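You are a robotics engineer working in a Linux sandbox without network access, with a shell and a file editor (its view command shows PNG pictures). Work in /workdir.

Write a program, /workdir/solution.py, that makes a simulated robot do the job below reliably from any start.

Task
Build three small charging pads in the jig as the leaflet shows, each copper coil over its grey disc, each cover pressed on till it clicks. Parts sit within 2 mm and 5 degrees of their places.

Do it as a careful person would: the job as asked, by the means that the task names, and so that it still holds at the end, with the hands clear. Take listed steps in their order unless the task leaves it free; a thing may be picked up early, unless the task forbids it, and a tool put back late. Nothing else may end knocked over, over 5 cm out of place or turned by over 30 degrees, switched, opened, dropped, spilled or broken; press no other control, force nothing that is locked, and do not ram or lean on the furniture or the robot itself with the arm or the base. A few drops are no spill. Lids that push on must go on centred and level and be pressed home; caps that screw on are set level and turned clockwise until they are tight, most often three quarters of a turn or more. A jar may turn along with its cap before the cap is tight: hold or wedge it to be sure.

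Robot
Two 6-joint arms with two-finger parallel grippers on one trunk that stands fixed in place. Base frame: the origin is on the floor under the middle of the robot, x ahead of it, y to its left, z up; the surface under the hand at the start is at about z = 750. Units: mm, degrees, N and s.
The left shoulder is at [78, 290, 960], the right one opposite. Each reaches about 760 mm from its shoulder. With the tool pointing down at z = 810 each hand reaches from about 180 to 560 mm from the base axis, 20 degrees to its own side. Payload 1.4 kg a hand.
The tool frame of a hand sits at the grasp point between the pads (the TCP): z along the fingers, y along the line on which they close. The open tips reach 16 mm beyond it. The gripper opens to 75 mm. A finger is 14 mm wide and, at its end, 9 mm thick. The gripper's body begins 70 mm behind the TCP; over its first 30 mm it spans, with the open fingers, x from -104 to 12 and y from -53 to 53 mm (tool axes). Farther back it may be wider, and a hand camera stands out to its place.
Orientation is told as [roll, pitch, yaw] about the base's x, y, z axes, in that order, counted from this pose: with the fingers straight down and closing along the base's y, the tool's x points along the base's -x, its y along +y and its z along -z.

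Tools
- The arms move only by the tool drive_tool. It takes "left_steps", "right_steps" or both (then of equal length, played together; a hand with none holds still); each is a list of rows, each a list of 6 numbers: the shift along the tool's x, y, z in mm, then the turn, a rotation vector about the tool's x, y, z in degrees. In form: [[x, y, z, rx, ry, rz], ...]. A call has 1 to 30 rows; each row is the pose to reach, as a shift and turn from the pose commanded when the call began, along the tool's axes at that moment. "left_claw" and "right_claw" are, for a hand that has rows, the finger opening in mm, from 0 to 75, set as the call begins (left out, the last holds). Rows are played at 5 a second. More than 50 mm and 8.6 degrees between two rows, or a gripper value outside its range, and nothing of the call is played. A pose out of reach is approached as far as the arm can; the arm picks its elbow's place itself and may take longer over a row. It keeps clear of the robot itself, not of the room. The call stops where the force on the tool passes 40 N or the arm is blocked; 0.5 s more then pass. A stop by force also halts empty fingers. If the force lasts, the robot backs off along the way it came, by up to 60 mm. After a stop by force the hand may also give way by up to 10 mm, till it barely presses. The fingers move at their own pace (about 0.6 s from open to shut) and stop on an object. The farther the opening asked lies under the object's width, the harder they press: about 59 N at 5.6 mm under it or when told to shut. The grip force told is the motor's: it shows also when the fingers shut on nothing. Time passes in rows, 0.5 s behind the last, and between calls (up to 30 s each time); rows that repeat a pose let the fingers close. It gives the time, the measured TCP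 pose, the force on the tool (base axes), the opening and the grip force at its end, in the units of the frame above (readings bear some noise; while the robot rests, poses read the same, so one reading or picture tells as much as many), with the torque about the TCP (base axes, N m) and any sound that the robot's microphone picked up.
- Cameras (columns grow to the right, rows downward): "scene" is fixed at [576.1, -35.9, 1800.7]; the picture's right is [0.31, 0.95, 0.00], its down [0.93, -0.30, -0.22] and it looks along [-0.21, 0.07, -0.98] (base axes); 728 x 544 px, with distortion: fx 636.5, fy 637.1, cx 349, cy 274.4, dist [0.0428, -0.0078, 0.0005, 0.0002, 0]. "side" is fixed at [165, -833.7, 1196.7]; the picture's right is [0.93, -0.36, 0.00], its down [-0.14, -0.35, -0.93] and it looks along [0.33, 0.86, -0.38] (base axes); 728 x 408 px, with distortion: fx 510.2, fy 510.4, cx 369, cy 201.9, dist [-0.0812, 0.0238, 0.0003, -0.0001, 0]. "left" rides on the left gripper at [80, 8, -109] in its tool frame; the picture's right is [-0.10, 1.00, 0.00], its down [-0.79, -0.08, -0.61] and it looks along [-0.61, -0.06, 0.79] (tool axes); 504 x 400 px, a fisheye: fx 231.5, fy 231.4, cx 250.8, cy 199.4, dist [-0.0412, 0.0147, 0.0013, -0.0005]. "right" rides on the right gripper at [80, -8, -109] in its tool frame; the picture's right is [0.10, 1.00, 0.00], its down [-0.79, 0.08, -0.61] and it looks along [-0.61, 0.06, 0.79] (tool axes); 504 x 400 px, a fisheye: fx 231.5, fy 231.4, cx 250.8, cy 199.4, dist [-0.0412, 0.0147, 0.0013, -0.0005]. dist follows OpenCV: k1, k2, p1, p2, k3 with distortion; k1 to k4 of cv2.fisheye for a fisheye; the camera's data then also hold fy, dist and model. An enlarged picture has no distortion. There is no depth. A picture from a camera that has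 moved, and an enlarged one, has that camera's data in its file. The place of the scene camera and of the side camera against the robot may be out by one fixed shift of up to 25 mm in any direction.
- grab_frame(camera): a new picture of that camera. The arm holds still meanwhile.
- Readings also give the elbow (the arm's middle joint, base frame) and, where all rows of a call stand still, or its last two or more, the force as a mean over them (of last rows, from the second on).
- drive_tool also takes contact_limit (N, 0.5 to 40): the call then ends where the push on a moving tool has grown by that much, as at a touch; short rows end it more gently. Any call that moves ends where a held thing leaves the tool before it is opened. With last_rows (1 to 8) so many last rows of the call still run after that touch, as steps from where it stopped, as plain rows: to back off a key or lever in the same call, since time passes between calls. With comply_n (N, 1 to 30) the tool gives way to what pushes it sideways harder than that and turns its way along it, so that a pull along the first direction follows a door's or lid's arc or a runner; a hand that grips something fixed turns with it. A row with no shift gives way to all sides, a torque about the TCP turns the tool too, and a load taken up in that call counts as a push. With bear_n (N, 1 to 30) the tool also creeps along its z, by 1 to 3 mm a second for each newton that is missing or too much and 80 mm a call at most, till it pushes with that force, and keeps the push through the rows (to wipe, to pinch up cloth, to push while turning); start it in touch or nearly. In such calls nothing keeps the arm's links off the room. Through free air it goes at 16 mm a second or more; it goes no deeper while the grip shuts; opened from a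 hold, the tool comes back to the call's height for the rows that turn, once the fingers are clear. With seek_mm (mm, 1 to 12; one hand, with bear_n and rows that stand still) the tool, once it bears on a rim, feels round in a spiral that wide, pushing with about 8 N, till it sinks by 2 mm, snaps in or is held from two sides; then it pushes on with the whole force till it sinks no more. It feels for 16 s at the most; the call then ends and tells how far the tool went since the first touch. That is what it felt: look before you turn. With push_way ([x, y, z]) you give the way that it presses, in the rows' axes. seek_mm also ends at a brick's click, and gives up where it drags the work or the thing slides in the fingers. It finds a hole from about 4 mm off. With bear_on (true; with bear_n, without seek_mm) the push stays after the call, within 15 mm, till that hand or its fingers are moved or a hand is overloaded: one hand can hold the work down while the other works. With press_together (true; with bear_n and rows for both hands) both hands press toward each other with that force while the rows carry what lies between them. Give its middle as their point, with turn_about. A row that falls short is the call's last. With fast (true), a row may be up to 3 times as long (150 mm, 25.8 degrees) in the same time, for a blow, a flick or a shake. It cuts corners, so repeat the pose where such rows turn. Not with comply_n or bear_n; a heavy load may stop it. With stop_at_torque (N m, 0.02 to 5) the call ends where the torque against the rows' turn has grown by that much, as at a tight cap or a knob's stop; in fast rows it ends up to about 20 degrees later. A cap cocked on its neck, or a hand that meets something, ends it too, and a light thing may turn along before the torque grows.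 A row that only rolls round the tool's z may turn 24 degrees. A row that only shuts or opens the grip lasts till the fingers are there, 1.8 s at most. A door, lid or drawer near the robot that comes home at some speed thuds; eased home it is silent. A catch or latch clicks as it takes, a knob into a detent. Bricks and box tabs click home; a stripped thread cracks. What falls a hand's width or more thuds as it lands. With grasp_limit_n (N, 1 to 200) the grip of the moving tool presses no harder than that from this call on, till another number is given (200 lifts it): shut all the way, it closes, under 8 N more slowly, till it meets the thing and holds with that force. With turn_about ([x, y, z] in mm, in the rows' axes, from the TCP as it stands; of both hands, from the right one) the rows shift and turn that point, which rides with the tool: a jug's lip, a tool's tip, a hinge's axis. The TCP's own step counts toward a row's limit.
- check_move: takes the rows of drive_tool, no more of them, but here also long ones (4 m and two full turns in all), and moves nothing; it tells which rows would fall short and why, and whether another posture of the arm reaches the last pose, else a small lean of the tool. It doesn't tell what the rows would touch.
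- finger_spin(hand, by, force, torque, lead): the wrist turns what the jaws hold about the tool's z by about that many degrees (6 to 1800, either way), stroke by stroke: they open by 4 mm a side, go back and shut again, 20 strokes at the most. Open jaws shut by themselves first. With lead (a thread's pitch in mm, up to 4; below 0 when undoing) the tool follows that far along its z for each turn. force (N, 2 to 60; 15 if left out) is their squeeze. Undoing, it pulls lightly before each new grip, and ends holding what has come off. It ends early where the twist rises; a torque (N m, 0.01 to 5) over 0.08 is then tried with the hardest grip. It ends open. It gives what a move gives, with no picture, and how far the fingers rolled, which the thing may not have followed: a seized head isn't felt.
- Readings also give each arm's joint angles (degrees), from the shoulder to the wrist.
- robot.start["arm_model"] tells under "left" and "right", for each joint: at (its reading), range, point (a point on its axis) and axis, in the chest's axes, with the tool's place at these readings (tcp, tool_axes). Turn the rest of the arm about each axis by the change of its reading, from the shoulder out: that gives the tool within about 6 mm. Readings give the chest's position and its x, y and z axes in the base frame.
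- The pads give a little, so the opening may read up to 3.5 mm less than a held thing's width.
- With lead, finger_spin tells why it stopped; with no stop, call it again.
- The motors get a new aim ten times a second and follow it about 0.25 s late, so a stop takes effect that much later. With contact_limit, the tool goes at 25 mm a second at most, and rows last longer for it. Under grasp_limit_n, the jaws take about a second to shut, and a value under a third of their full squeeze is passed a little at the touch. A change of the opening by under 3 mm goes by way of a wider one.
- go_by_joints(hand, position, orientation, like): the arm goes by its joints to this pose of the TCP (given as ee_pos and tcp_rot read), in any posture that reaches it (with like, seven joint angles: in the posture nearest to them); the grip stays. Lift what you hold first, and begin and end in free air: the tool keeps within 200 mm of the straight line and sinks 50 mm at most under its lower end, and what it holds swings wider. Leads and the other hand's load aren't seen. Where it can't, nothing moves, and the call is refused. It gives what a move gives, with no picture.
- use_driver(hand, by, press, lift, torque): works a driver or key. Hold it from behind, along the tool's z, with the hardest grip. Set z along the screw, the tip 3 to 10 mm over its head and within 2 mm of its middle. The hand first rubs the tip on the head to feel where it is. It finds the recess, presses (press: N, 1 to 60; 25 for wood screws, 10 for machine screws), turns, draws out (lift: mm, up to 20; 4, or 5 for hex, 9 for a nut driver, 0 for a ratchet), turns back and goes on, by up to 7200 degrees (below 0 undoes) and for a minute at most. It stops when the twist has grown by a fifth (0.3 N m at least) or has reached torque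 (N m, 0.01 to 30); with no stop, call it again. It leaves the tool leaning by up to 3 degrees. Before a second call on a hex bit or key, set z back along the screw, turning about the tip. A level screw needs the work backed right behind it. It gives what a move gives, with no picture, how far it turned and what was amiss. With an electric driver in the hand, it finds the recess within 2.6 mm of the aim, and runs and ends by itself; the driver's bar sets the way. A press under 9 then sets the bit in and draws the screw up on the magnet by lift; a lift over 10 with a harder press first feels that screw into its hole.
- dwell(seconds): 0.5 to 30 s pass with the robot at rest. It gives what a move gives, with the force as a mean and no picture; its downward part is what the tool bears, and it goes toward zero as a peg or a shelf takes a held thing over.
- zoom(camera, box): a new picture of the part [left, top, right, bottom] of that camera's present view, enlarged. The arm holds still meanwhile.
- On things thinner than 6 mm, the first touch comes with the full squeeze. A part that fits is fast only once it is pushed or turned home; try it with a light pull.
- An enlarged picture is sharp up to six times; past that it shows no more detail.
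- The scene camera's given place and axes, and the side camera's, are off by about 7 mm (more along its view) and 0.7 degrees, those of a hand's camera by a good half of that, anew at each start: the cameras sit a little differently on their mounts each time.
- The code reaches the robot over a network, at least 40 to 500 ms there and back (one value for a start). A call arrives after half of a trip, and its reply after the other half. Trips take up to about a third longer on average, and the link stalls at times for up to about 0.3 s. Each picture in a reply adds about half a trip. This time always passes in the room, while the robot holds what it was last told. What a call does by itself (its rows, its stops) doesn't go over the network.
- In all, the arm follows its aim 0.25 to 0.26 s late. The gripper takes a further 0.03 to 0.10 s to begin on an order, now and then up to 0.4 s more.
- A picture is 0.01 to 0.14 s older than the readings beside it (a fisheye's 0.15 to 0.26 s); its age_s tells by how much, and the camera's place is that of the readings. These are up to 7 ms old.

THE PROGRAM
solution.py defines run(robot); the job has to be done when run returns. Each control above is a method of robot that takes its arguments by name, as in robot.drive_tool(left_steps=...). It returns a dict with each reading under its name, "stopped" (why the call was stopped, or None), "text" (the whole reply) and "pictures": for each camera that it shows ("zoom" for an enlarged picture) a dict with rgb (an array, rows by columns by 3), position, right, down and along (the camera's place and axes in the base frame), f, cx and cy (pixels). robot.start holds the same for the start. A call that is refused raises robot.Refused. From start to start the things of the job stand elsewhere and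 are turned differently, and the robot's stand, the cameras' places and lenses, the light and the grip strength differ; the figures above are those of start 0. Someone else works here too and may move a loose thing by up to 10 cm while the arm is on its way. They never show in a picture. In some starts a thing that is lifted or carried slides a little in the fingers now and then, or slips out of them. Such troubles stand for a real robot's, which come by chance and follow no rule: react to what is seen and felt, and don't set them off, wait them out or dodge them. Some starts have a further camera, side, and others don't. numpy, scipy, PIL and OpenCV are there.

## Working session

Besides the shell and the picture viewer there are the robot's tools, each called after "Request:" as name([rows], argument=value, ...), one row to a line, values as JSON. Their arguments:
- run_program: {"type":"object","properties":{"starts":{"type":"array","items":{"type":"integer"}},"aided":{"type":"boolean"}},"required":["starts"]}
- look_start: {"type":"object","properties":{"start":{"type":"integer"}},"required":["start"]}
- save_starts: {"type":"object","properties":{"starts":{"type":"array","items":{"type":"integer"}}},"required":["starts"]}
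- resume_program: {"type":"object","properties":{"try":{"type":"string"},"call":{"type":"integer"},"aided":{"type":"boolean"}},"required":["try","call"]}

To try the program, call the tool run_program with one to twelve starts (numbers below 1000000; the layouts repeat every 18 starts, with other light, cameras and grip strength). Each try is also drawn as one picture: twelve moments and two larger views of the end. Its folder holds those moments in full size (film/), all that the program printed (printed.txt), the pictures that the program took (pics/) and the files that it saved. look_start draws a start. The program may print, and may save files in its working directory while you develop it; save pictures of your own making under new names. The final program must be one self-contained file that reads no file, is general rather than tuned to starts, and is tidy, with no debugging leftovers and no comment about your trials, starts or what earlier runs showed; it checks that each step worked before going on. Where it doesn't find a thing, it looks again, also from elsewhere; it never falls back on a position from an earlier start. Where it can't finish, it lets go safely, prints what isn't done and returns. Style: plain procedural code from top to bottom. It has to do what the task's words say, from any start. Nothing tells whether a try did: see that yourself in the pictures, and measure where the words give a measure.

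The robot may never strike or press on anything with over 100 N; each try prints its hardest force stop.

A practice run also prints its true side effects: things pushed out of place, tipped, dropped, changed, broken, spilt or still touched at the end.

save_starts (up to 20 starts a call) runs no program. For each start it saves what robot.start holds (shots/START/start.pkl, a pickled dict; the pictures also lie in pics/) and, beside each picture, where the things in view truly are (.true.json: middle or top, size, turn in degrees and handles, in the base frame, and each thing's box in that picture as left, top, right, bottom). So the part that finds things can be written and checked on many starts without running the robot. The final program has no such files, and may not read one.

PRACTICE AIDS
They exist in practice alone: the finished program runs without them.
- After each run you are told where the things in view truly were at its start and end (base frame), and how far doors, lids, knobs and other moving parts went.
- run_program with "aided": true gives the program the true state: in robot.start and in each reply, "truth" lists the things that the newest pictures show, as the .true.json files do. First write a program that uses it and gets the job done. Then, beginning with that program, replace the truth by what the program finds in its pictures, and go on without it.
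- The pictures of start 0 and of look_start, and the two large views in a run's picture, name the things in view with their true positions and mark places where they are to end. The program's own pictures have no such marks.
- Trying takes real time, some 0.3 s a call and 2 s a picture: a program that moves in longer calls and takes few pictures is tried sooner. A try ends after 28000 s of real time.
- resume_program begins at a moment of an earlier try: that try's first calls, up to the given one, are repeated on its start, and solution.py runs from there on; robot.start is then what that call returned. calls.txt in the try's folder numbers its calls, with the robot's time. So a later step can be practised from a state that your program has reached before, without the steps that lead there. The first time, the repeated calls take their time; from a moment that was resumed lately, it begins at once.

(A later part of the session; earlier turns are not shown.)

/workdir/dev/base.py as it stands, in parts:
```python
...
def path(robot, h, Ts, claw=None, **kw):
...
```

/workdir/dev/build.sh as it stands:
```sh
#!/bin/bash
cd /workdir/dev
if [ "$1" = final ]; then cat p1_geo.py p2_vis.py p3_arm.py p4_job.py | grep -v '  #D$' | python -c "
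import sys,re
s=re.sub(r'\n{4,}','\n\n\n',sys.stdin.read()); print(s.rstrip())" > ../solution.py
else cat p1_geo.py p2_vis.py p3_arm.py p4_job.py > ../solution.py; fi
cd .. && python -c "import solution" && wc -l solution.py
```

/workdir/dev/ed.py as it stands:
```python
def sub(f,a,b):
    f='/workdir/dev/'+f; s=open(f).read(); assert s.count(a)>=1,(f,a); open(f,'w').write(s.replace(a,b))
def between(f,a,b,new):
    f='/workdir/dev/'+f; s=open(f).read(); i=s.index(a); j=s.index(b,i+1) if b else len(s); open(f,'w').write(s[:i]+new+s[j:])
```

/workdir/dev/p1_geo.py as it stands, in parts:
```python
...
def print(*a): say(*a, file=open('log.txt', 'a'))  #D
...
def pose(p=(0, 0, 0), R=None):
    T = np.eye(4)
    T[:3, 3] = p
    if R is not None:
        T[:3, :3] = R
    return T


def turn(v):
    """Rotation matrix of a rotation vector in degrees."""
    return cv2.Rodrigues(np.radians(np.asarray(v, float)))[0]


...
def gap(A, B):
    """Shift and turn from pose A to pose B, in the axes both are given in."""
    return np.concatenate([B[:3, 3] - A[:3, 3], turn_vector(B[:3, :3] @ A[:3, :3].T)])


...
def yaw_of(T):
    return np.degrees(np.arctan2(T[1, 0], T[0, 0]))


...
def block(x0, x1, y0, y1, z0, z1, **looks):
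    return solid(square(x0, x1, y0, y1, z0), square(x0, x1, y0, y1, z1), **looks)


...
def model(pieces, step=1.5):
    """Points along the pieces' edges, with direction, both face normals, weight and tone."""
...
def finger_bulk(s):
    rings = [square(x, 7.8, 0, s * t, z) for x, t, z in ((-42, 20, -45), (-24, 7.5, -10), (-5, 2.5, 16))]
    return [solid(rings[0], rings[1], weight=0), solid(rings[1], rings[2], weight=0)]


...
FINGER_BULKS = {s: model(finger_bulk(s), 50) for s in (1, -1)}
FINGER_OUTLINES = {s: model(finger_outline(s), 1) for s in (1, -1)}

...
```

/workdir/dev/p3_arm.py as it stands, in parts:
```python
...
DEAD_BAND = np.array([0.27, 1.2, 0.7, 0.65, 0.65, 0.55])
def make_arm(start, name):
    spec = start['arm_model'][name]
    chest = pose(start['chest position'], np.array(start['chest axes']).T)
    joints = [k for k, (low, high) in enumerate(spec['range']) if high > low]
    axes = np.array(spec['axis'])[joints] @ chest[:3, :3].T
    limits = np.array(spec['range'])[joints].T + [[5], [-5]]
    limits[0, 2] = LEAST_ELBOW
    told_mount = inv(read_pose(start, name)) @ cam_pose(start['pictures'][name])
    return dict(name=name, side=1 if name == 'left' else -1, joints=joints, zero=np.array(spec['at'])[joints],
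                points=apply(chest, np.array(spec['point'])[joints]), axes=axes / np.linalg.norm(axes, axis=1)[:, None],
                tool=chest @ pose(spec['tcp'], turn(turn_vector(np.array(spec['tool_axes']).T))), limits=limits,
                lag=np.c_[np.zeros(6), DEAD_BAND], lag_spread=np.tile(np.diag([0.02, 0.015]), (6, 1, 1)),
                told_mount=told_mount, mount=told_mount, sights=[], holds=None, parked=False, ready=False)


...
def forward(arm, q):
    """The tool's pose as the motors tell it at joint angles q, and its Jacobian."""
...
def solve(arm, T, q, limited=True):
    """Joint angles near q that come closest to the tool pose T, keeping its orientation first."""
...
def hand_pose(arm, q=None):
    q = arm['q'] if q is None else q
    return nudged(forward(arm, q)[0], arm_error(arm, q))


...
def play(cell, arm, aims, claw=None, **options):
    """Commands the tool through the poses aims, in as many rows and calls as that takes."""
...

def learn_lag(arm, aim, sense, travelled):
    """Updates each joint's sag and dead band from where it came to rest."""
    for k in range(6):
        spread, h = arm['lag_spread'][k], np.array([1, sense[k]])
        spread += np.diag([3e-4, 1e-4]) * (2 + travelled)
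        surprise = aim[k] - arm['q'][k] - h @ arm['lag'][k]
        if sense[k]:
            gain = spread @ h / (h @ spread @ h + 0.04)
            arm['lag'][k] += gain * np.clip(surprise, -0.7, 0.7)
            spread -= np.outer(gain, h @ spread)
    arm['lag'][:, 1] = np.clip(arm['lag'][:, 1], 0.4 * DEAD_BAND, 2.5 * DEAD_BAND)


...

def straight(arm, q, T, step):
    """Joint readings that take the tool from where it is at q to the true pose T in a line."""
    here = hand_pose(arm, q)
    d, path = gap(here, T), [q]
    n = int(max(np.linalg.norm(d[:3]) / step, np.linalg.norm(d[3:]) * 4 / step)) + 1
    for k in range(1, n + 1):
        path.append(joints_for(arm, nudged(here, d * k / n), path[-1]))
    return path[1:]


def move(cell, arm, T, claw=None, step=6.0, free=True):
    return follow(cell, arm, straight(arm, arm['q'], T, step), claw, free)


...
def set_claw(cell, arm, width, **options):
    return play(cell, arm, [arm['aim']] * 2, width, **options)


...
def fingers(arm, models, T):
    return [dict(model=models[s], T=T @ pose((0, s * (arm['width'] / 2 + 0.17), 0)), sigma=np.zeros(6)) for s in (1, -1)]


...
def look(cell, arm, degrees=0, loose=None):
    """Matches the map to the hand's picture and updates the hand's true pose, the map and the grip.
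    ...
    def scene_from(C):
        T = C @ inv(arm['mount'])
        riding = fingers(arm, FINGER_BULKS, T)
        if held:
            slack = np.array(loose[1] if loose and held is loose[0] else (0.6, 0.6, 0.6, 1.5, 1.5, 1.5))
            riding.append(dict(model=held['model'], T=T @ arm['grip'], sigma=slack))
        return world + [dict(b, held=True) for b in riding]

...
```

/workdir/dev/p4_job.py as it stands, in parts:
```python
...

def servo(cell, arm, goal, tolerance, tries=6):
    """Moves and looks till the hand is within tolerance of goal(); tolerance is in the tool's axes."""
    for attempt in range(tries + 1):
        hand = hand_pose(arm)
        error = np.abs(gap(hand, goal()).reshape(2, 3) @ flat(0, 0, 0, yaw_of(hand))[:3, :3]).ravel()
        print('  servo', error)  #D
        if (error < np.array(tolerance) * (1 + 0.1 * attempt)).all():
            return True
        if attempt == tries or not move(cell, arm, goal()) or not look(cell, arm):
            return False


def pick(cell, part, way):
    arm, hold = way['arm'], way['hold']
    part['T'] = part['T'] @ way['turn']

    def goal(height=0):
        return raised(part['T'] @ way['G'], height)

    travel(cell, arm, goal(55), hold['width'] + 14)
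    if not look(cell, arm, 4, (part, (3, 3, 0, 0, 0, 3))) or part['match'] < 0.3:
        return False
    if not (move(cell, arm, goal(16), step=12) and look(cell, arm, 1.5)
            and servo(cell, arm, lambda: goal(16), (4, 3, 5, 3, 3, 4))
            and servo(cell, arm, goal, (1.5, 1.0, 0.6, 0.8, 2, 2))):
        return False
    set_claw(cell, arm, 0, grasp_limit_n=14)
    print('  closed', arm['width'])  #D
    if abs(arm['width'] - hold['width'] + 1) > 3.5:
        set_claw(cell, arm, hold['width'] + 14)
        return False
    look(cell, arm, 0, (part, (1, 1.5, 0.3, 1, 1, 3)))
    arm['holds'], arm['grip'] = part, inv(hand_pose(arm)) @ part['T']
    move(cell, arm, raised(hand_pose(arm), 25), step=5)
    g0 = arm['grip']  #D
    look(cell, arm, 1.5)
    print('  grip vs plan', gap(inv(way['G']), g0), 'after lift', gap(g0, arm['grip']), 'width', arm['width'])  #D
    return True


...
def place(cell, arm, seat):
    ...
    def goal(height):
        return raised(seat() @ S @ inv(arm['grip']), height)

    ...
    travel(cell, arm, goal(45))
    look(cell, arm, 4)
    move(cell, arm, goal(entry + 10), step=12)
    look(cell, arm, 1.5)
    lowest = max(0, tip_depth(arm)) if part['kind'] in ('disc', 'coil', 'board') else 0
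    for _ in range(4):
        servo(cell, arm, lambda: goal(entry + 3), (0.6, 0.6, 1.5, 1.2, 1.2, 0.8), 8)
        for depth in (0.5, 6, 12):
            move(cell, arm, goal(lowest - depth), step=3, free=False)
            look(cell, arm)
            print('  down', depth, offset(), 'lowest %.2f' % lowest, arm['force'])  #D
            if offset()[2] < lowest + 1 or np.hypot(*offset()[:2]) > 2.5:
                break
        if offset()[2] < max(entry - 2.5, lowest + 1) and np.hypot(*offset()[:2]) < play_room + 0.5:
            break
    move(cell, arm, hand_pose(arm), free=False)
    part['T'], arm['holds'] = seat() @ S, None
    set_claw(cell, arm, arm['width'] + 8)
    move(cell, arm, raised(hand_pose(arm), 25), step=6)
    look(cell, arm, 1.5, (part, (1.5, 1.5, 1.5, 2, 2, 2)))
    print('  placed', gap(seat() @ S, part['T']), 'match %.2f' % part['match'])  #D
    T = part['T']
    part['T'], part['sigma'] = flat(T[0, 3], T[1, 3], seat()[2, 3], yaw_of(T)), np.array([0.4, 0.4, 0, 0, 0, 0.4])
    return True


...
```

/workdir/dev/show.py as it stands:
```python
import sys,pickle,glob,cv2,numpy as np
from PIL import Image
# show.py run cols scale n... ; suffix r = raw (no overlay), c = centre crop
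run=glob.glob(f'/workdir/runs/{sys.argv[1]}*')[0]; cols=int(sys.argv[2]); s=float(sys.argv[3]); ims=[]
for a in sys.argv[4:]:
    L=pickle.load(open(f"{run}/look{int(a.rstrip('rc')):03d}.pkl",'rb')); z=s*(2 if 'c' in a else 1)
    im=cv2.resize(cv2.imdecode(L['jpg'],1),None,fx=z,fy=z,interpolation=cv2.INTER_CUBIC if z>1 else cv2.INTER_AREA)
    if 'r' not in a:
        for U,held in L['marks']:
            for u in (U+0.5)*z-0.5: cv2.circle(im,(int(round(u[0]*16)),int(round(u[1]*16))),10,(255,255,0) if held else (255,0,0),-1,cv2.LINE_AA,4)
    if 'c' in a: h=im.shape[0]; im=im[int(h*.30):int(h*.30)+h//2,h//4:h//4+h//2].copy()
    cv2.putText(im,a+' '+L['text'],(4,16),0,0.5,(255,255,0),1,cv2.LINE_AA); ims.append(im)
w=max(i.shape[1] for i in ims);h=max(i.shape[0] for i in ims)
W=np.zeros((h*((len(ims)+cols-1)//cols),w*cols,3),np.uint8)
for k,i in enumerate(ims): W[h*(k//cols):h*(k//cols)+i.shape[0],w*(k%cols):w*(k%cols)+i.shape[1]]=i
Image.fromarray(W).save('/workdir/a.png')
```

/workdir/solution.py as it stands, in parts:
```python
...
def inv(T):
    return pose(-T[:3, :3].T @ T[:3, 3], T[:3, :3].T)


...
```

```bash
cd /workdir; tail -32 runs/013*/log.txt | cut -c1-200; python dev/show.py 013 2 1 40 40r
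```

```text
  look 31 l 0.47  off [ 0.36  0.38  0.27  0.06 -0.05 -0.09] pe:0.56/104 di:0.09/30 di:0.09/26 co:0.14/26 co:0.11/29 bo:0.22/105 bo:0.30/93 bo:0.06/34 ji:0.59/623 sh:0.50/281 he:0.41/231 cpu 0.4
  down 6 [ 0.89 -0.32 -0.21  0.07  0.6   0.07] lowest 0.00 [1.7 0.  5.5]
   move 160.8s dq [0. 0. 0. 0. 0. 0.] miss [-0.13  0.52  1.08  0.06  0.07 -0.04] lag [ 0.07 -0.2   0.05 -0.04 -0.02 -0.05] [0.3  1.17 0.63 0.61 0.57 0.59]
   move 164.9s dq [-0.03 -2.63 -1.61  4.27 -0.01 -0.05] miss [-0.68  2.05 -2.88  0.38  0.26  0.05] lag [ 0.07 -0.25 -0.02 -0.01 -0.02 -0.05] [0.3  1.21 0.67 0.63 0.57 0.59]
  look 32 l 0.54 [0.54 0.54] off [-0.59 -0.56 -1.35  0.01 -0.   -0.04] pe:0.84/65 bo:0.10/64 bo:0.51/87 ji:0.63/614 sh:0.49/257 sh:0.48/222 cpu 1.5
  placed [ 0.69 -0.33 -0.1  -0.03  0.85  0.01] match 0.48
CHECKPOINT 164.9
== shell [469.95 290.25 766.  ] nest 2 left pitch 0 [4.1]
   move 172.8s dq [-54.18   0.6   -7.77   6.32  -1.5   32.65] miss [-1.39  0.41  0.48 -0.03  0.05 -0.34] lag [ 0.1  -0.17 -0.13  0.   -0.    0.1 ] [0.28 1.25 0.73 0.63 0.56 0.66]
  look 33 l 0.65 [0.65 0.65 0.65] off [-0.33 -1.53  2.02 -0.   -0.12 -0.09] pe:0.78/110 di:0.58/87 ra:0.83/116 sh:0.55/209 cpu 0.7
   move 176.5s dq [-0.05  3.57  3.73 -7.29 -0.07  0.67] miss [ 1.26 -1.35  1.46  0.05 -0.25 -0.09] lag [ 0.1  -0.14 -0.08 -0.   -0.01  0.07] [0.28 1.27 0.75 0.64 0.57 0.64]
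  look 34 l 0.64 [0.64 0.64] off [ 0.01  0.58 -0.22 -0.11  0.21  0.08] pe:0.76/116 di:0.59/93 ra:0.80/117 sh:0.55/247 cpu 0.6
  servo [0.36 2.25 1.13 0.   0.02 0.02]
  servo [ 0.36  2.25 17.13  0.    0.02  0.02]
   move 179.9s dq [ 0.02  1.25  1.96 -3.26 -0.01  0.02] miss [ 0.42 -1.47  0.31 -0.06 -0.11 -0.23] lag [ 0.1  -0.13 -0.08  0.01 -0.01  0.07] [0.28 1.27 0.76 0.63 0.57 0.64]
  look 35 l 0.63  off [ 0.13  0.54 -0.11 -0.11  0.    0.18] pe:0.75/117 di:0.60/82 ra:0.76/115 sh:0.54/267 cpu 0.1
  servo [0.39 1.69 0.25 0.07 0.01 0.03]
   move 182.3s dq [ 0.02 -0.28  0.59 -0.24  0.02  0.05] miss [ 0.76 -0.56  0.98 -0.16 -0.11 -0.08] lag [ 0.1  -0.13 -0.05 -0.01 -0.01  0.07] [0.28 1.26 0.77 0.64 0.57 0.64]
  look 36 l 0.62  off [-0.2  -0.18 -1.07 -0.02  0.16  0.01] pe:0.75/117 di:0.60/82 ra:0.75/115 sh:0.54/267 cpu 0.2
  servo [0.41 1.62 0.1  0.01 0.04 0.03]
   move 184.8s dq [ 0.03 -0.34  0.66 -0.31  0.04  0.06] miss [-0.54 -0.54 -1.79 -0.17  0.03 -0.01] lag [ 0.1  -0.15 -0.08  0.04 -0.01  0.07] [0.28 1.28 0.75 0.61 0.57 0.64]
  look 37 l 0.62  off [-0.03 -0.2  -0.23  0.    0.04 -0.05] pe:0.75/118 di:0.60/80 ra:0.74/114 sh:0.55/269 cpu 0.2
  servo [0.22 0.24 1.88 0.07 0.05 0.04]
   move 187.4s dq [ 0.04 -0.34  0.14  0.12  0.04  0.08] miss [-2.45 -0.53 -2.22 -0.15  0.37 -0.06] lag [ 0.1  -0.16 -0.15  0.08 -0.01  0.08] [0.28 1.29 0.72 0.64 0.57 0.65]
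  look 38 l 0.63  off [ 0.39 -0.08  0.08 -0.   -0.1  -0.03] pe:0.75/119 di:0.60/81 ra:0.73/113 sh:0.56/269 cpu 0.2
  servo [0.04 1.06 2.26 0.32 0.08 0.04]
   move 189.8s dq [ 0.04 -0.32  0.01 -0.01  0.03  0.08] miss [-2.26 -1.81 -1.72 -0.15  0.37 -0.11] lag [ 0.1  -0.17 -0.15  0.08 -0.01  0.07] [0.28 1.29 0.72 0.64 0.57 0.64]
  look 39 l 0.63  off [-0.45  1.04 -0.21 -0.04  0.06  0.14] pe:0.75/119 di:0.60/82 ra:0.74/114 sh:0.56/268 cpu 0.1
  servo [0.08 1.51 1.94 0.42 0.08 0.13]
   move 192.2s dq [ 0.03 -0.26 -0.03 -0.14  0.02 -0.1 ] miss [-2.21 -0.85 -1.64 -0.08  0.32  0.04] lag [ 0.1  -0.17 -0.15  0.09 -0.01  0.04] [0.28 1.29 0.72 0.63 0.57 0.67]
  look 40 l 0.63  off [-0.18  0.07  0.16 -0.03  0.07  0.1 ] pe:0.75/119 di:0.60/82 ra:0.74/113 sh:0.56/268 cpu 0.1
  servo [0.06 1.21 1.63 0.35 0.08 0.11]
```

View /workdir/a.png

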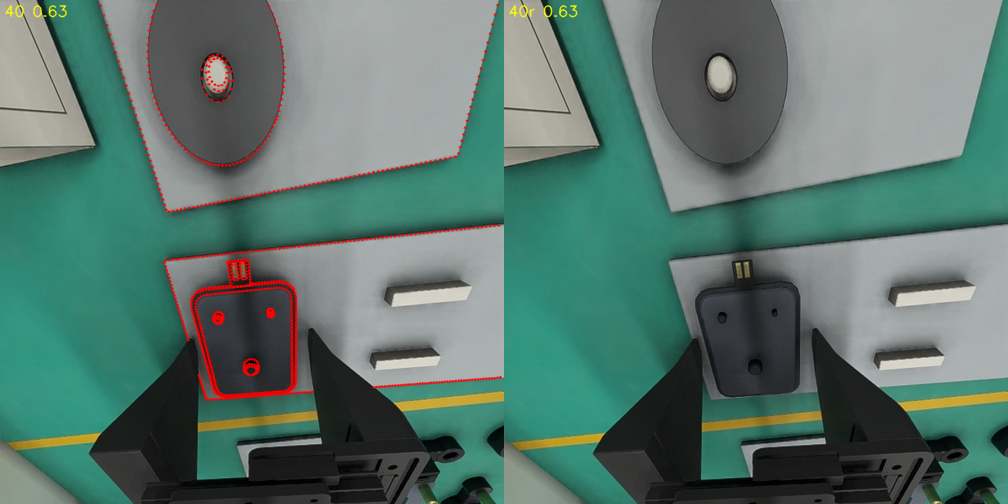

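```bash
cd /workdir/dev; cat > an4.py <<'EOF'
import pickle,sys,glob,numpy as np
np.set_printoptions(precision=2,suppress=True,linewidth=200)
def load(run):
    f=open(glob.glob(f'/workdir/runs/{run}*/moves.pkl')[0],'rb'); M=[]
    while True:
        try: M.append(pickle.load(f))
        except EOFError: return M
if __name__=='__main__':
    M=[m for m in load(sys.argv[1]) if m['name']=='left']
    E=np.array([m['aim']-m['q'] for m in M]); tau=np.array([np.degrees(m['J'][:3].T@m['w'][:3])/1000+m['J'][3:].T@m['w'][3:] for m in M]); Q=np.array([m['q'] for m in M])
    for k in range(6):
        A=np.c_[E[:,k],np.ones(len(E))]; c=np.linalg.lstsq(A,tau[:,k],rcond=None)[0]; print(k,c,np.std(A@c-tau[:,k]))
    for i in range(1,len(M)): print(i,Q[i,1:3],'dq',Q[i]-Q[i-1],'lag',E[i])
    print(M[-1]['text'])
EOF
python an4.py 013
```

```text
0 [-0.57 -0.07] 0.19995068246643688
1 [-0.42 -0.06] 0.6774721856593388
2 [-1.62  0.09] 0.7276791607031905
3 [0.29 0.09] 0.8644647515946667
4 [-0.04  0.04] 0.11579531042770162
5 [-0.08  0.  ] 0.14454797969361793
1 [32.37 81.97] dq [ 0.06 -0.02 -0.01 -0.06  0.06  0.26] lag [ 0.29  0.96 -0.69 -0.08 -0.03  0.36]
2 [32.43 81.87] dq [ 0.01  0.06 -0.1   0.04  0.    0.01] lag [ 0.28  0.9  -0.59 -0.12 -0.03  0.36]
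3 [  2.34 137.03] dq [-48.52 -30.09  55.16 -25.57   3.09  37.16] lag [-0.41 -0.96  0.73 -0.88  0.44  0.37]
4 [ 12.22 139.28] dq [  0.28   9.88   2.25 -11.39   0.42   0.52] lag [ 0.41  0.87  0.39 -0.68  0.64  0.7 ]
5 [ 15.16 140.3 ] dq [ 0.69  2.93  1.02 -4.33  0.31  0.37] lag [ 0.34  1.07  0.37 -0.61  0.58  0.61]
6 [ 15.47 140.32] dq [-0.02  0.32  0.02 -0.13  0.05  0.19] lag [ 0.35  0.75  0.35 -0.47  0.53  0.42]
7 [ 10.78 138.08] dq [-0.3  -4.69 -2.24  6.93  0.    0.  ] lag [-0.25 -1.2  -0.56  0.51  0.27 -0.07]
8 [ 26.53 108.79] dq [ 48.88  15.76 -29.29  12.12  -1.14 -38.44] lag [ 0.23  1.21 -1.04  0.77 -0.54 -0.59]
9 [ 30.1 111.4] dq [ 0.21  3.57  2.61 -6.57 -0.2   0.2 ] lag [ 0.25  1.1   0.33 -0.46 -0.89 -0.17]
10 [ 31.12 111.66] dq [-0.19  1.02  0.26 -1.33 -0.59 -0.19] lag [ 0.08  1.03  0.44 -0.59 -0.69 -0.55]
11 [ 32.05 112.17] dq [-0.16  0.93  0.51 -1.58 -0.02  0.04] lag [-0.3   1.23  0.44 -0.72 -0.83 -0.63]
12 [ 31.99 112.14] dq [ 0.09 -0.06 -0.03  0.08  0.14  0.09] lag [-0.08  0.1  -0.21 -0.07 -0.14  0.  ]
13 [ 31.99 112.14] dq [ 0.02 -0.    0.01 -0.    0.    0.02] lag [-0.11  0.11 -0.21 -0.06 -0.14 -0.02]
14 [ 28.77 110.65] dq [-0.09 -3.22 -1.5   4.94 -0.04 -0.08] lag [ 0.05 -1.29 -0.84  0.65 -0.06  0.04]
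15 [ 23.67 110.6 ] dq [-44.32  -5.1   -0.05   6.64   1.54  42.5 ] lag [-0.34 -1.11  0.22  0.62  0.52  0.75]
16 [ 28.82 113.4 ] dq [-0.    5.15  2.8  -7.89 -0.19  0.4 ] lag [-0.19  0.97  0.62 -0.76 -0.51  0.38]
17 [ 30.9  114.58] dq [ 0.15  2.08  1.18 -3.57  0.04  0.03] lag [-0.26  1.26  0.4  -0.61 -0.63 -0.92]
18 [ 30.87 114.6 ] dq [-0.03 -0.03  0.02 -0.02 -0.01 -0.53] lag [-0.14  0.14  0.49 -0.62  0.01 -0.55]
19 [ 30.83 114.66] dq [-0.02 -0.03  0.06 -0.01  0.01  0.38] lag [-0.18  0.12  0.41 -0.54 -0.58  0.3 ]
20 [ 30.77 114.65] dq [-0.12 -0.06 -0.02  0.07 -0.   -0.12] lag [-0.07 -0.96  0.44 -0.6  -0.03 -0.08]
21 [ 30.77 114.76] dq [ 0.03  0.01  0.11 -0.12  0.    0.03] lag [-0.17  0.14  0.33 -0.46 -0.58 -0.17]
22 [ 30.77 114.79] dq [-0.   -0.    0.03 -0.03  0.   -0.  ] lag [-0.16  0.22  0.28 -0.41 -0.62 -0.17]
23 [ 30.84 114.75] dq [-0.03  0.07 -0.04  0.09 -0.08 -0.02] lag [-0.13  0.15  0.32 -0.5  -0.55 -0.14]
24 [ 28.17 112.31] dq [-0.36 -2.67 -2.44  5.5   0.08 -0.14] lag [-0.13 -1.72 -0.31  0.37 -0.01 -0.07]
25 [41.68 83.06] dq [ 56.51  13.51 -29.25  16.9    0.93 -31.  ] lag [ 0.38  1.   -0.7   0.65  0.42 -0.56]
26 [44.27 85.15] dq [ 0.38  2.6   2.08 -5.23  0.03  0.16] lag [ 0.46  0.88  0.9  -0.79  0.69  0.73]
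27 [45.02 85.66] dq [ 0.14  0.75  0.51 -1.3  -0.07  0.43] lag [ 0.31  1.    0.83 -0.77  0.15  0.43]
28 [45.02 86.11] dq [-0.1   0.    0.46 -0.47  0.   -0.1 ] lag [ 0.09 -1.42  0.63 -0.51  0.08 -0.67]
29 [45.3  86.94] dq [ 0.1   0.28  0.82 -1.58  0.38 -0.  ] lag [ 0.42  1.16  0.57 -0.54  0.64  0.07]
30 [45.38 87.16] dq [ 0.02  0.07  0.22 -0.36 -0.07  0.11] lag [ 0.1   1.58  1.08 -1.57  0.11  0.62]
31 [45.27 87.13] dq [ 0.   -0.11 -0.03  0.21  0.07  0.01] lag [ 0.11 -0.07  0.08 -0.28 -0.01  0.03]
32 [45.21 87.24] dq [-0.01 -0.06  0.11 -0.12 -0.07 -0.01] lag [ 0.11 -0.01 -0.03 -0.16  0.06  0.04]
33 [42.86 85.91] dq [-0.12 -2.35 -1.33  4.17  0.04 -0.1 ] lag [ 0.17 -1.65 -0.86  0.67 -0.07  0.  ]
34 [43.28 78.34] dq [-54.22   0.42  -7.57   6.28  -1.51  32.28] lag [-0.15  1.21 -1.02  0.66 -0.55  0.96]
35 [47.06 81.28] dq [ 0.09  3.78  2.94 -6.9   0.08  0.78] lag [-0.1   1.2   0.76 -0.66 -0.6   0.65]
36 [48.56 82.73] dq [ 0.12  1.5   1.46 -3.06 -0.02 -0.09] lag [-0.07  1.16  0.68 -0.57  0.06  0.13]
37 [48.52 82.6 ] dq [-0.04 -0.04 -0.13  0.17 -0.   -0.04] lag [ 0.09 -1.38  0.85 -0.72  0.16  0.13]
38 [48.47 83.14] dq [-0.04 -0.05  0.53 -0.48  0.    0.06] lag [ 0.1  -1.52  0.48 -0.32  0.16  0.72]
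39 [48.36 83.39] dq [-0.03 -0.11  0.25  0.15  0.04 -0.02] lag [ 0.11 -1.51  0.21  0.81  0.11  0.78]
40 [48.34 83.32] dq [ 0.16 -0.02 -0.07  0.19  0.02  0.16] lag [-0.06 -1.5  -0.52  0.11  0.1   0.67]
41 [48.3 83.3] dq [ 0.05 -0.04 -0.03 -0.05  0.08  0.04] lag [ 0.04 -1.46 -0.58 -0.46  0.04 -0.68]
time: 192.2
left_ee_pos: [498.1, 299.3, 775.6]
left_tcp_rot: [-0.3, -2.8, 86.1]
left_contact_force: [0.0, 0.0, -3.1]
left_mean force: [0.61, 0.01, -3.48]
left_torque: [-0.05, 0.05, 0.04]
left_gripper_width: 70.0
left_gripper_force: 0.0
left_joint angles: [-4.6, 48.3, 0.0, 83.4, 47.6, 92.7, 81.4]
left_elbow: [274.3, 315.9, 1136.9]
right_ee_pos: [277.6, -442.5, 963.1]
right_tcp_rot: [-0.6, 0.2, -2.8]
right_contact_force: [1.2, -0.9, 0.6]
right_mean force: [0.98, -0.58, -0.18]
right_torque: [-0.02, -0.02, -0.05]
right_gripper_width: 75.1
right_gripper_force: 0.0
right_joint angles: [-28.6, 5.8, 0.0, 102.3, 71.7, 90.6, -25.9]
right_elbow: [101.0, -321.9, 1222.8]
left joints allow a turn about the tool's z of: [200.0, -30.0]
chest position: [0.1, -0.0, 960.1]
chest axes: [[1.0, 0.0, 0.0], [0.0, 1.0, 0.0], [0.0, 0.0, 1.0]]
```

```bash
cd /workdir; python dev/show.py 013 2 1.6 31 31r
```

```text
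(no output)
```

View /workdir/a.png

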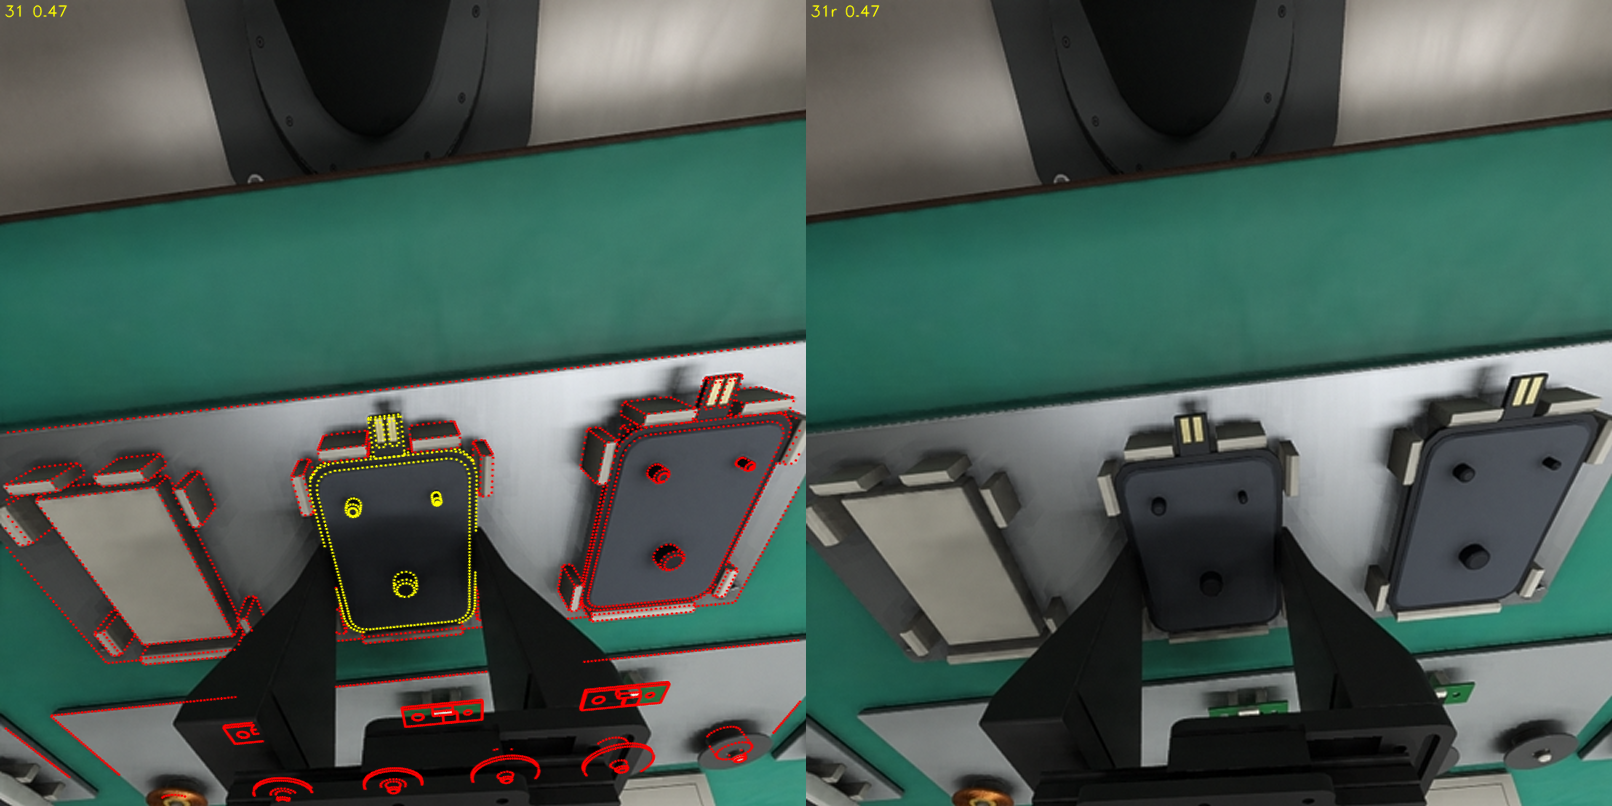

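```bash
cd /workdir/dev; cat > /tmp/t.py <<'EOF'
import sys; sys.path.insert(0,'/workdir')
import solution as S, pickle, numpy as np
from solution import apply,inv,pixels
L=pickle.load(open('/workdir/runs/013_start4/look031.pkl','rb')); pic=L['pic']
F=[b for b in L['bodies'] if b.get('held') and b['model'] is None]
T=F[0]['T'].copy(); T[:3,3]=(F[0]['T'][:3,3]+F[1]['T'][:3,3])/2
M=inv(T)@L['C']; print(M, pic['f'],pic['cx'],pic['cy'])
for name,(u,v) in dict(lcorner=(174,722),rcorner=(648,712),palmtop=(500,716),palml=(362,720),palml2=(300,762),lbot=(225,800),lroot=(215,775),rbot=(625,800),lin=(336,757),lfront=(262,733)).items():
    d=M[:3,:3]@np.array([(u/1.6-pic['cx'])/pic['f'],(v/1.6-pic['cy'])/pic['f'],1])
    print(name,[ (M[:3,3]+d*(x-M[0,3])/d[0]).round(1).tolist() for x in (12,7.8,-30)])
EOF
python /tmp/t.py
```

```text
[[  -0.1    -0.79   -0.61   84.23]
 [   1.     -0.08   -0.06    9.62]
 [  -0.     -0.61    0.79 -114.27]
 [   0.      0.      0.      1.  ]] 245.8 254.0 362.6
lcorner [[12.0, -48.8, -64.4], [7.8, -52.2, -61.4], [-30.0, -82.8, -35.3]]
rcorner [[12.0, 50.5, -68.8], [7.8, 52.9, -66.1], [-30.0, 74.3, -42.3]]
palmtop [[12.0, 21.8, -67.7], [7.8, 22.5, -65.0], [-30.0, 28.9, -40.6]]
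palml [[12.0, -6.7, -66.7], [7.8, -7.7, -63.9], [-30.0, -16.2, -39.0]]
palml2 [[12.0, -18.2, -75.1], [7.8, -19.8, -72.8], [-30.0, -34.3, -52.3]]
lbot [[12.0, -30.8, -81.5], [7.8, -33.2, -79.6], [-30.0, -54.3, -62.5]]
lroot [[12.0, -34.6, -76.8], [7.8, -37.2, -74.6], [-30.0, -60.3, -54.9]]
rbot [[12.0, 39.2, -84.7], [7.8, 40.9, -83.0], [-30.0, 56.4, -67.6]]
lin [[12.0, -11.1, -74.5], [7.8, -12.4, -72.2], [-30.0, -23.2, -51.3]]
lfront [[12.0, -27.7, -68.3], [7.8, -29.9, -65.7], [-30.0, -49.5, -41.6]]
```

```bash
cd /workdir/dev; cat > /tmp/e2.py <<'EOF'
import sys; sys.path.insert(0,'/workdir/dev')
from ed import *
sub('p1_geo.py',"((-42, 20, -45), (-24, 7.5, -10), (-5, 2.5, 16))","((-52, 27, -66), (-24, 7.5, -10), (-5, 2.5, 16))")
sub('p1_geo.py',"FINGER_OUTLINES = ","PALM = model([block(-104, 12, -53, 53, -100, -65, weight=0)], 50)\nFINGER_OUTLINES = ")
sub('p3_arm.py',"riding = fingers(arm, FINGER_BULKS, T)\n","riding = fingers(arm, FINGER_BULKS, T) + [dict(model=PALM, T=T, sigma=np.zeros(6))]\n")
sub('p3_arm.py',"                lag=np.c_[np.zeros(6), DEAD_BAND], lag_spread=np.tile(np.diag([0.02, 0.015]), (6, 1, 1)),\n","                rests={(k, sense): [] for k in range(6) for sense in (1, -1)}, sense=np.zeros(6),\n")
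between('p3_arm.py',"def learn_lag(","def straight(",'''def lags(arm, q, sense):
    """How far behind its aim each joint comes to rest near q when it runs in the direction sense."""
    out = sense * DEAD_BAND
    for k in range(6):
        if arm['rests'][k, sense]:
            Q, lag, trust = (np.array(column[::-1]) for column in zip(*arm['rests'][k, sense][-60:]))
            near, age = np.exp(-0.5 * ((Q - q)[:, :3] ** 2).sum(1) / 10 ** 2), np.arange(len(Q))
            weight = trust * (0.02 + near * (0.15 + 0.6 ** age))
            out[k] = (weight @ lag + 0.05 * out[k]) / (weight.sum() + 0.05)
    return out


def follow(cell, arm, path, claw=None, push=False):
    """Leads the joints along a path of readings, aiming ahead of each by its lag.

    At the end the aim goes to the middle of the dead band, where nothing creeps, unless the hand is to push.
    """
    start = before = arm['q']
    ahead, behind = lags(arm, path[-1], 1), lags(arm, path[-1], -1)
    middle, band = (ahead + behind) / 2, (ahead - behind) / 2
    sense, aims = np.zeros(6), []
    for q in path:
        moves = np.abs(q - before) > 0.03
        sense, before = np.where(moves, np.sign(q - before), sense), np.where(moves, q, before)
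        aims.append(q + middle + band * sense)
    poses = [forward(arm, q)[0] for q in aims + aims[-1:] * 3 + [path[-1] + middle] * (not push)]
    stopped = play(cell, arm, poses, claw)['stopped']
    arm['parked'], arm['sense'] = False, np.where(sense, sense, arm['sense'])
    for k in np.flatnonzero(sense * (not stopped and not push)):
        stuck = abs(arm['q'][k] - start[k]) < min(0.08, 0.5 * abs(path[-1][k] - start[k]))
        lag = sense[k] * np.clip(sense[k] * (aims[-1][k] - arm['q'][k]) + 0.15 * stuck, 0, 2.5 * DEAD_BAND[k])
        arm['rests'][k, sense[k]].append((arm['q'], lag, 0.3 if len(path) > 6 else 1.0))
    print('   move %.1fs' % cell['time'], 'dq', path[-1] - start, 'miss', arm['q'] - path[-1], gap(forward(arm, path[-1])[0], forward(arm, arm['q'])[0])[:3]) if cell.get('loud') else 0  #D
    pickle.dump(dict(name=arm['name'], start=start, goal=path[-1], q=arm['q'], aim=aims[-1], sense=sense, n=len(path), push=push, last=path[-1] - ([start] + path)[-2]), open('follows.pkl', 'ab'))  #D
    return not stopped


''')
sub('p3_arm.py',"""def move(cell, arm, T, claw=None, step=6.0, free=True):
    return follow(cell, arm, straight(arm, arm['q'], T, step), claw, free)
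""",'''def move(cell, arm, T, claw=None, step=6.0, push=False):
    return follow(cell, arm, straight(arm, arm['q'], T, step), claw, push)


def tip_gap(A, B):
    """Shift and turn of the fingertips from tool pose A to B: along the hand's heading, across it and up."""
    tip = pose((0, 0, 15))
    return (gap(A @ tip, B @ tip).reshape(2, 3) @ turn((0, 0, yaw_of(B)))).ravel()


def adjust(cell, arm, T, tolerance, push=False):
    """A short move toward the true pose T by as few joints as will do, since each one lands a little off."""
    q, tolerance = arm['q'], np.array(tolerance)
    error = tip_gap(hand_pose(arm), T) / tolerance
    J = np.array([error - tip_gap(hand_pose(arm, q + d), T) / tolerance for d in np.eye(6)]).T
    options = []
    for used in itertools.product((0, 1), repeat=6):
        d = np.linalg.solve((J * used).T @ (J * used) + 0.01 * np.eye(6), (J * used).T @ error)
        d = np.clip(q + d, *(arm['limits'] + [[-3], [3]])) - q
        scatter = np.where(d * arm['sense'] > 0, 0.08, 0.14) * used
        options.append((((error - J @ d) ** 2).sum() + ((J * scatter) ** 2).sum() + 100 * (not any(used)), d))
    d = min(options, key=lambda o: o[0])[1]
    n = int(np.linalg.norm(J[:3] @ d * tolerance[:3]) / 3) + 1
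    return follow(cell, arm, [q + d * k / n for k in range(1, n + 1)], push=push)
''')
between('p4_job.py',"def servo(","def pick(",'''def servo(cell, arm, goal, tolerance, tries=8):
    """Moves and looks till the hand is within tolerance of goal(), as tip_gap counts it."""
    for attempt in range(tries + 1):
        error = np.abs(tip_gap(hand_pose(arm), goal()))
        print('  servo', tip_gap(hand_pose(arm), goal()))  #D
        if (error < np.array(tolerance) * (1 + 0.1 * attempt)).all():
            return True
        if attempt == tries or not adjust(cell, arm, goal(), tolerance) or not look(cell, arm):
            return False


''')
sub('p4_job.py',"(1.5, 1.0, 0.6, 0.8, 2, 2)","(1.5, 1.0, 0.7, 0.8, 2, 2)")
sub('p4_job.py',"            move(cell, arm, goal(lowest - depth), step=3, free=False)","            adjust(cell, arm, goal(lowest - depth), (0.6, 0.6, 1.5, 1.2, 1.2, 0.8), push=True)")
sub('p4_job.py',"    move(cell, arm, hand_pose(arm), free=False)\n","    follow(cell, arm, [arm['q']])\n")
sub('p4_job.py',"step=3, free=False","step=3, push=True")
sub('p4_job.py',"set_claw(cell, arm, arm['width'] + 8)","set_claw(cell, arm, arm['width'] + 7)")
EOF
python /tmp/e2.py && ./build.sh
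```

```text
1095 solution.py
```

Request:
run_program(starts=[4], aided=true)

```text
start 4: the program ran to its end; ended at 163 s after 84 calls; force stops 0; side effects: none; picture: runs/014_start4/film.png
truly, at the start (base frame, mm): bottom shell middle [299.0, 305.0, 771.0], turned -3.0 degrees; ferrite disc middle [493.0, 192.0, 767.0], turned -89.0 degrees; copper coil middle [495.0, -36.0, 767.0], turned -89.0 degrees; circuit board middle [417.0, 101.0, 768.0], turned -89.0 degrees; bottom shell middle [399.0, 300.0, 771.0], turned -3.0 degrees; ferrite disc middle [494.0, 116.0, 767.0], turned -89.0 degrees; copper coil middle [496.0, -112.0, 767.0], turned -89.0 degrees; circuit board middle [418.0, 1.0, 768.0], turned -89.0 degrees; bottom shell middle [499.0, 295.0, 771.0], turned -3.0 degrees; ferrite disc middle [494.0, 40.0, 767.0], turned -89.0 degrees; copper coil middle [497.0, -188.0, 767.0], turned -89.0 degrees; circuit board middle [419.0, -99.0, 768.0], turned -89.0 degrees; top cover middle [264.0, -307.0, 771.0], turned -1.0 degrees; top cover middle [364.0, -308.0, 771.0], turned -1.0 degrees; top cover middle [464.0, -309.0, 771.0], turned -1.0 degrees; shell board middle [399.0, 307.0, 758.0], turned -93.0 degrees
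truly, at the end (base frame, mm): bottom shell middle [300.0, 90.0, 773.0], turned -90.0 degrees; ferrite disc middle [493.0, 192.0, 767.0], turned -89.0 degrees; copper coil middle [495.0, -36.0, 767.0], turned -89.0 degrees; circuit board middle [417.0, 101.0, 768.0], turned -89.0 degrees; bottom shell middle [399.0, 300.0, 771.0], turned -3.0 degrees; ferrite disc middle [494.0, 116.0, 767.0], turned -89.0 degrees; copper coil middle [496.0, -112.0, 767.0], turned -89.0 degrees; circuit board middle [418.0, 1.0, 768.0], turned -89.0 degrees; bottom shell middle [499.0, 295.0, 771.0], turned -3.0 degrees; ferrite disc middle [494.0, 40.0, 767.0], turned -89.0 degrees; copper coil middle [497.0, -188.0, 767.0], turned -89.0 degrees; circuit board middle [419.0, -99.0, 768.0], turned -89.0 degrees; top cover middle [264.0, -307.0, 771.0], turned -1.0 degrees; top cover middle [364.0, -308.0, 771.0], turned -1.0 degrees; top cover middle [464.0, -309.0, 771.0], turned -1.0 degrees; shell board middle [399.0, 307.0, 758.0], turned -93.0 degrees
```

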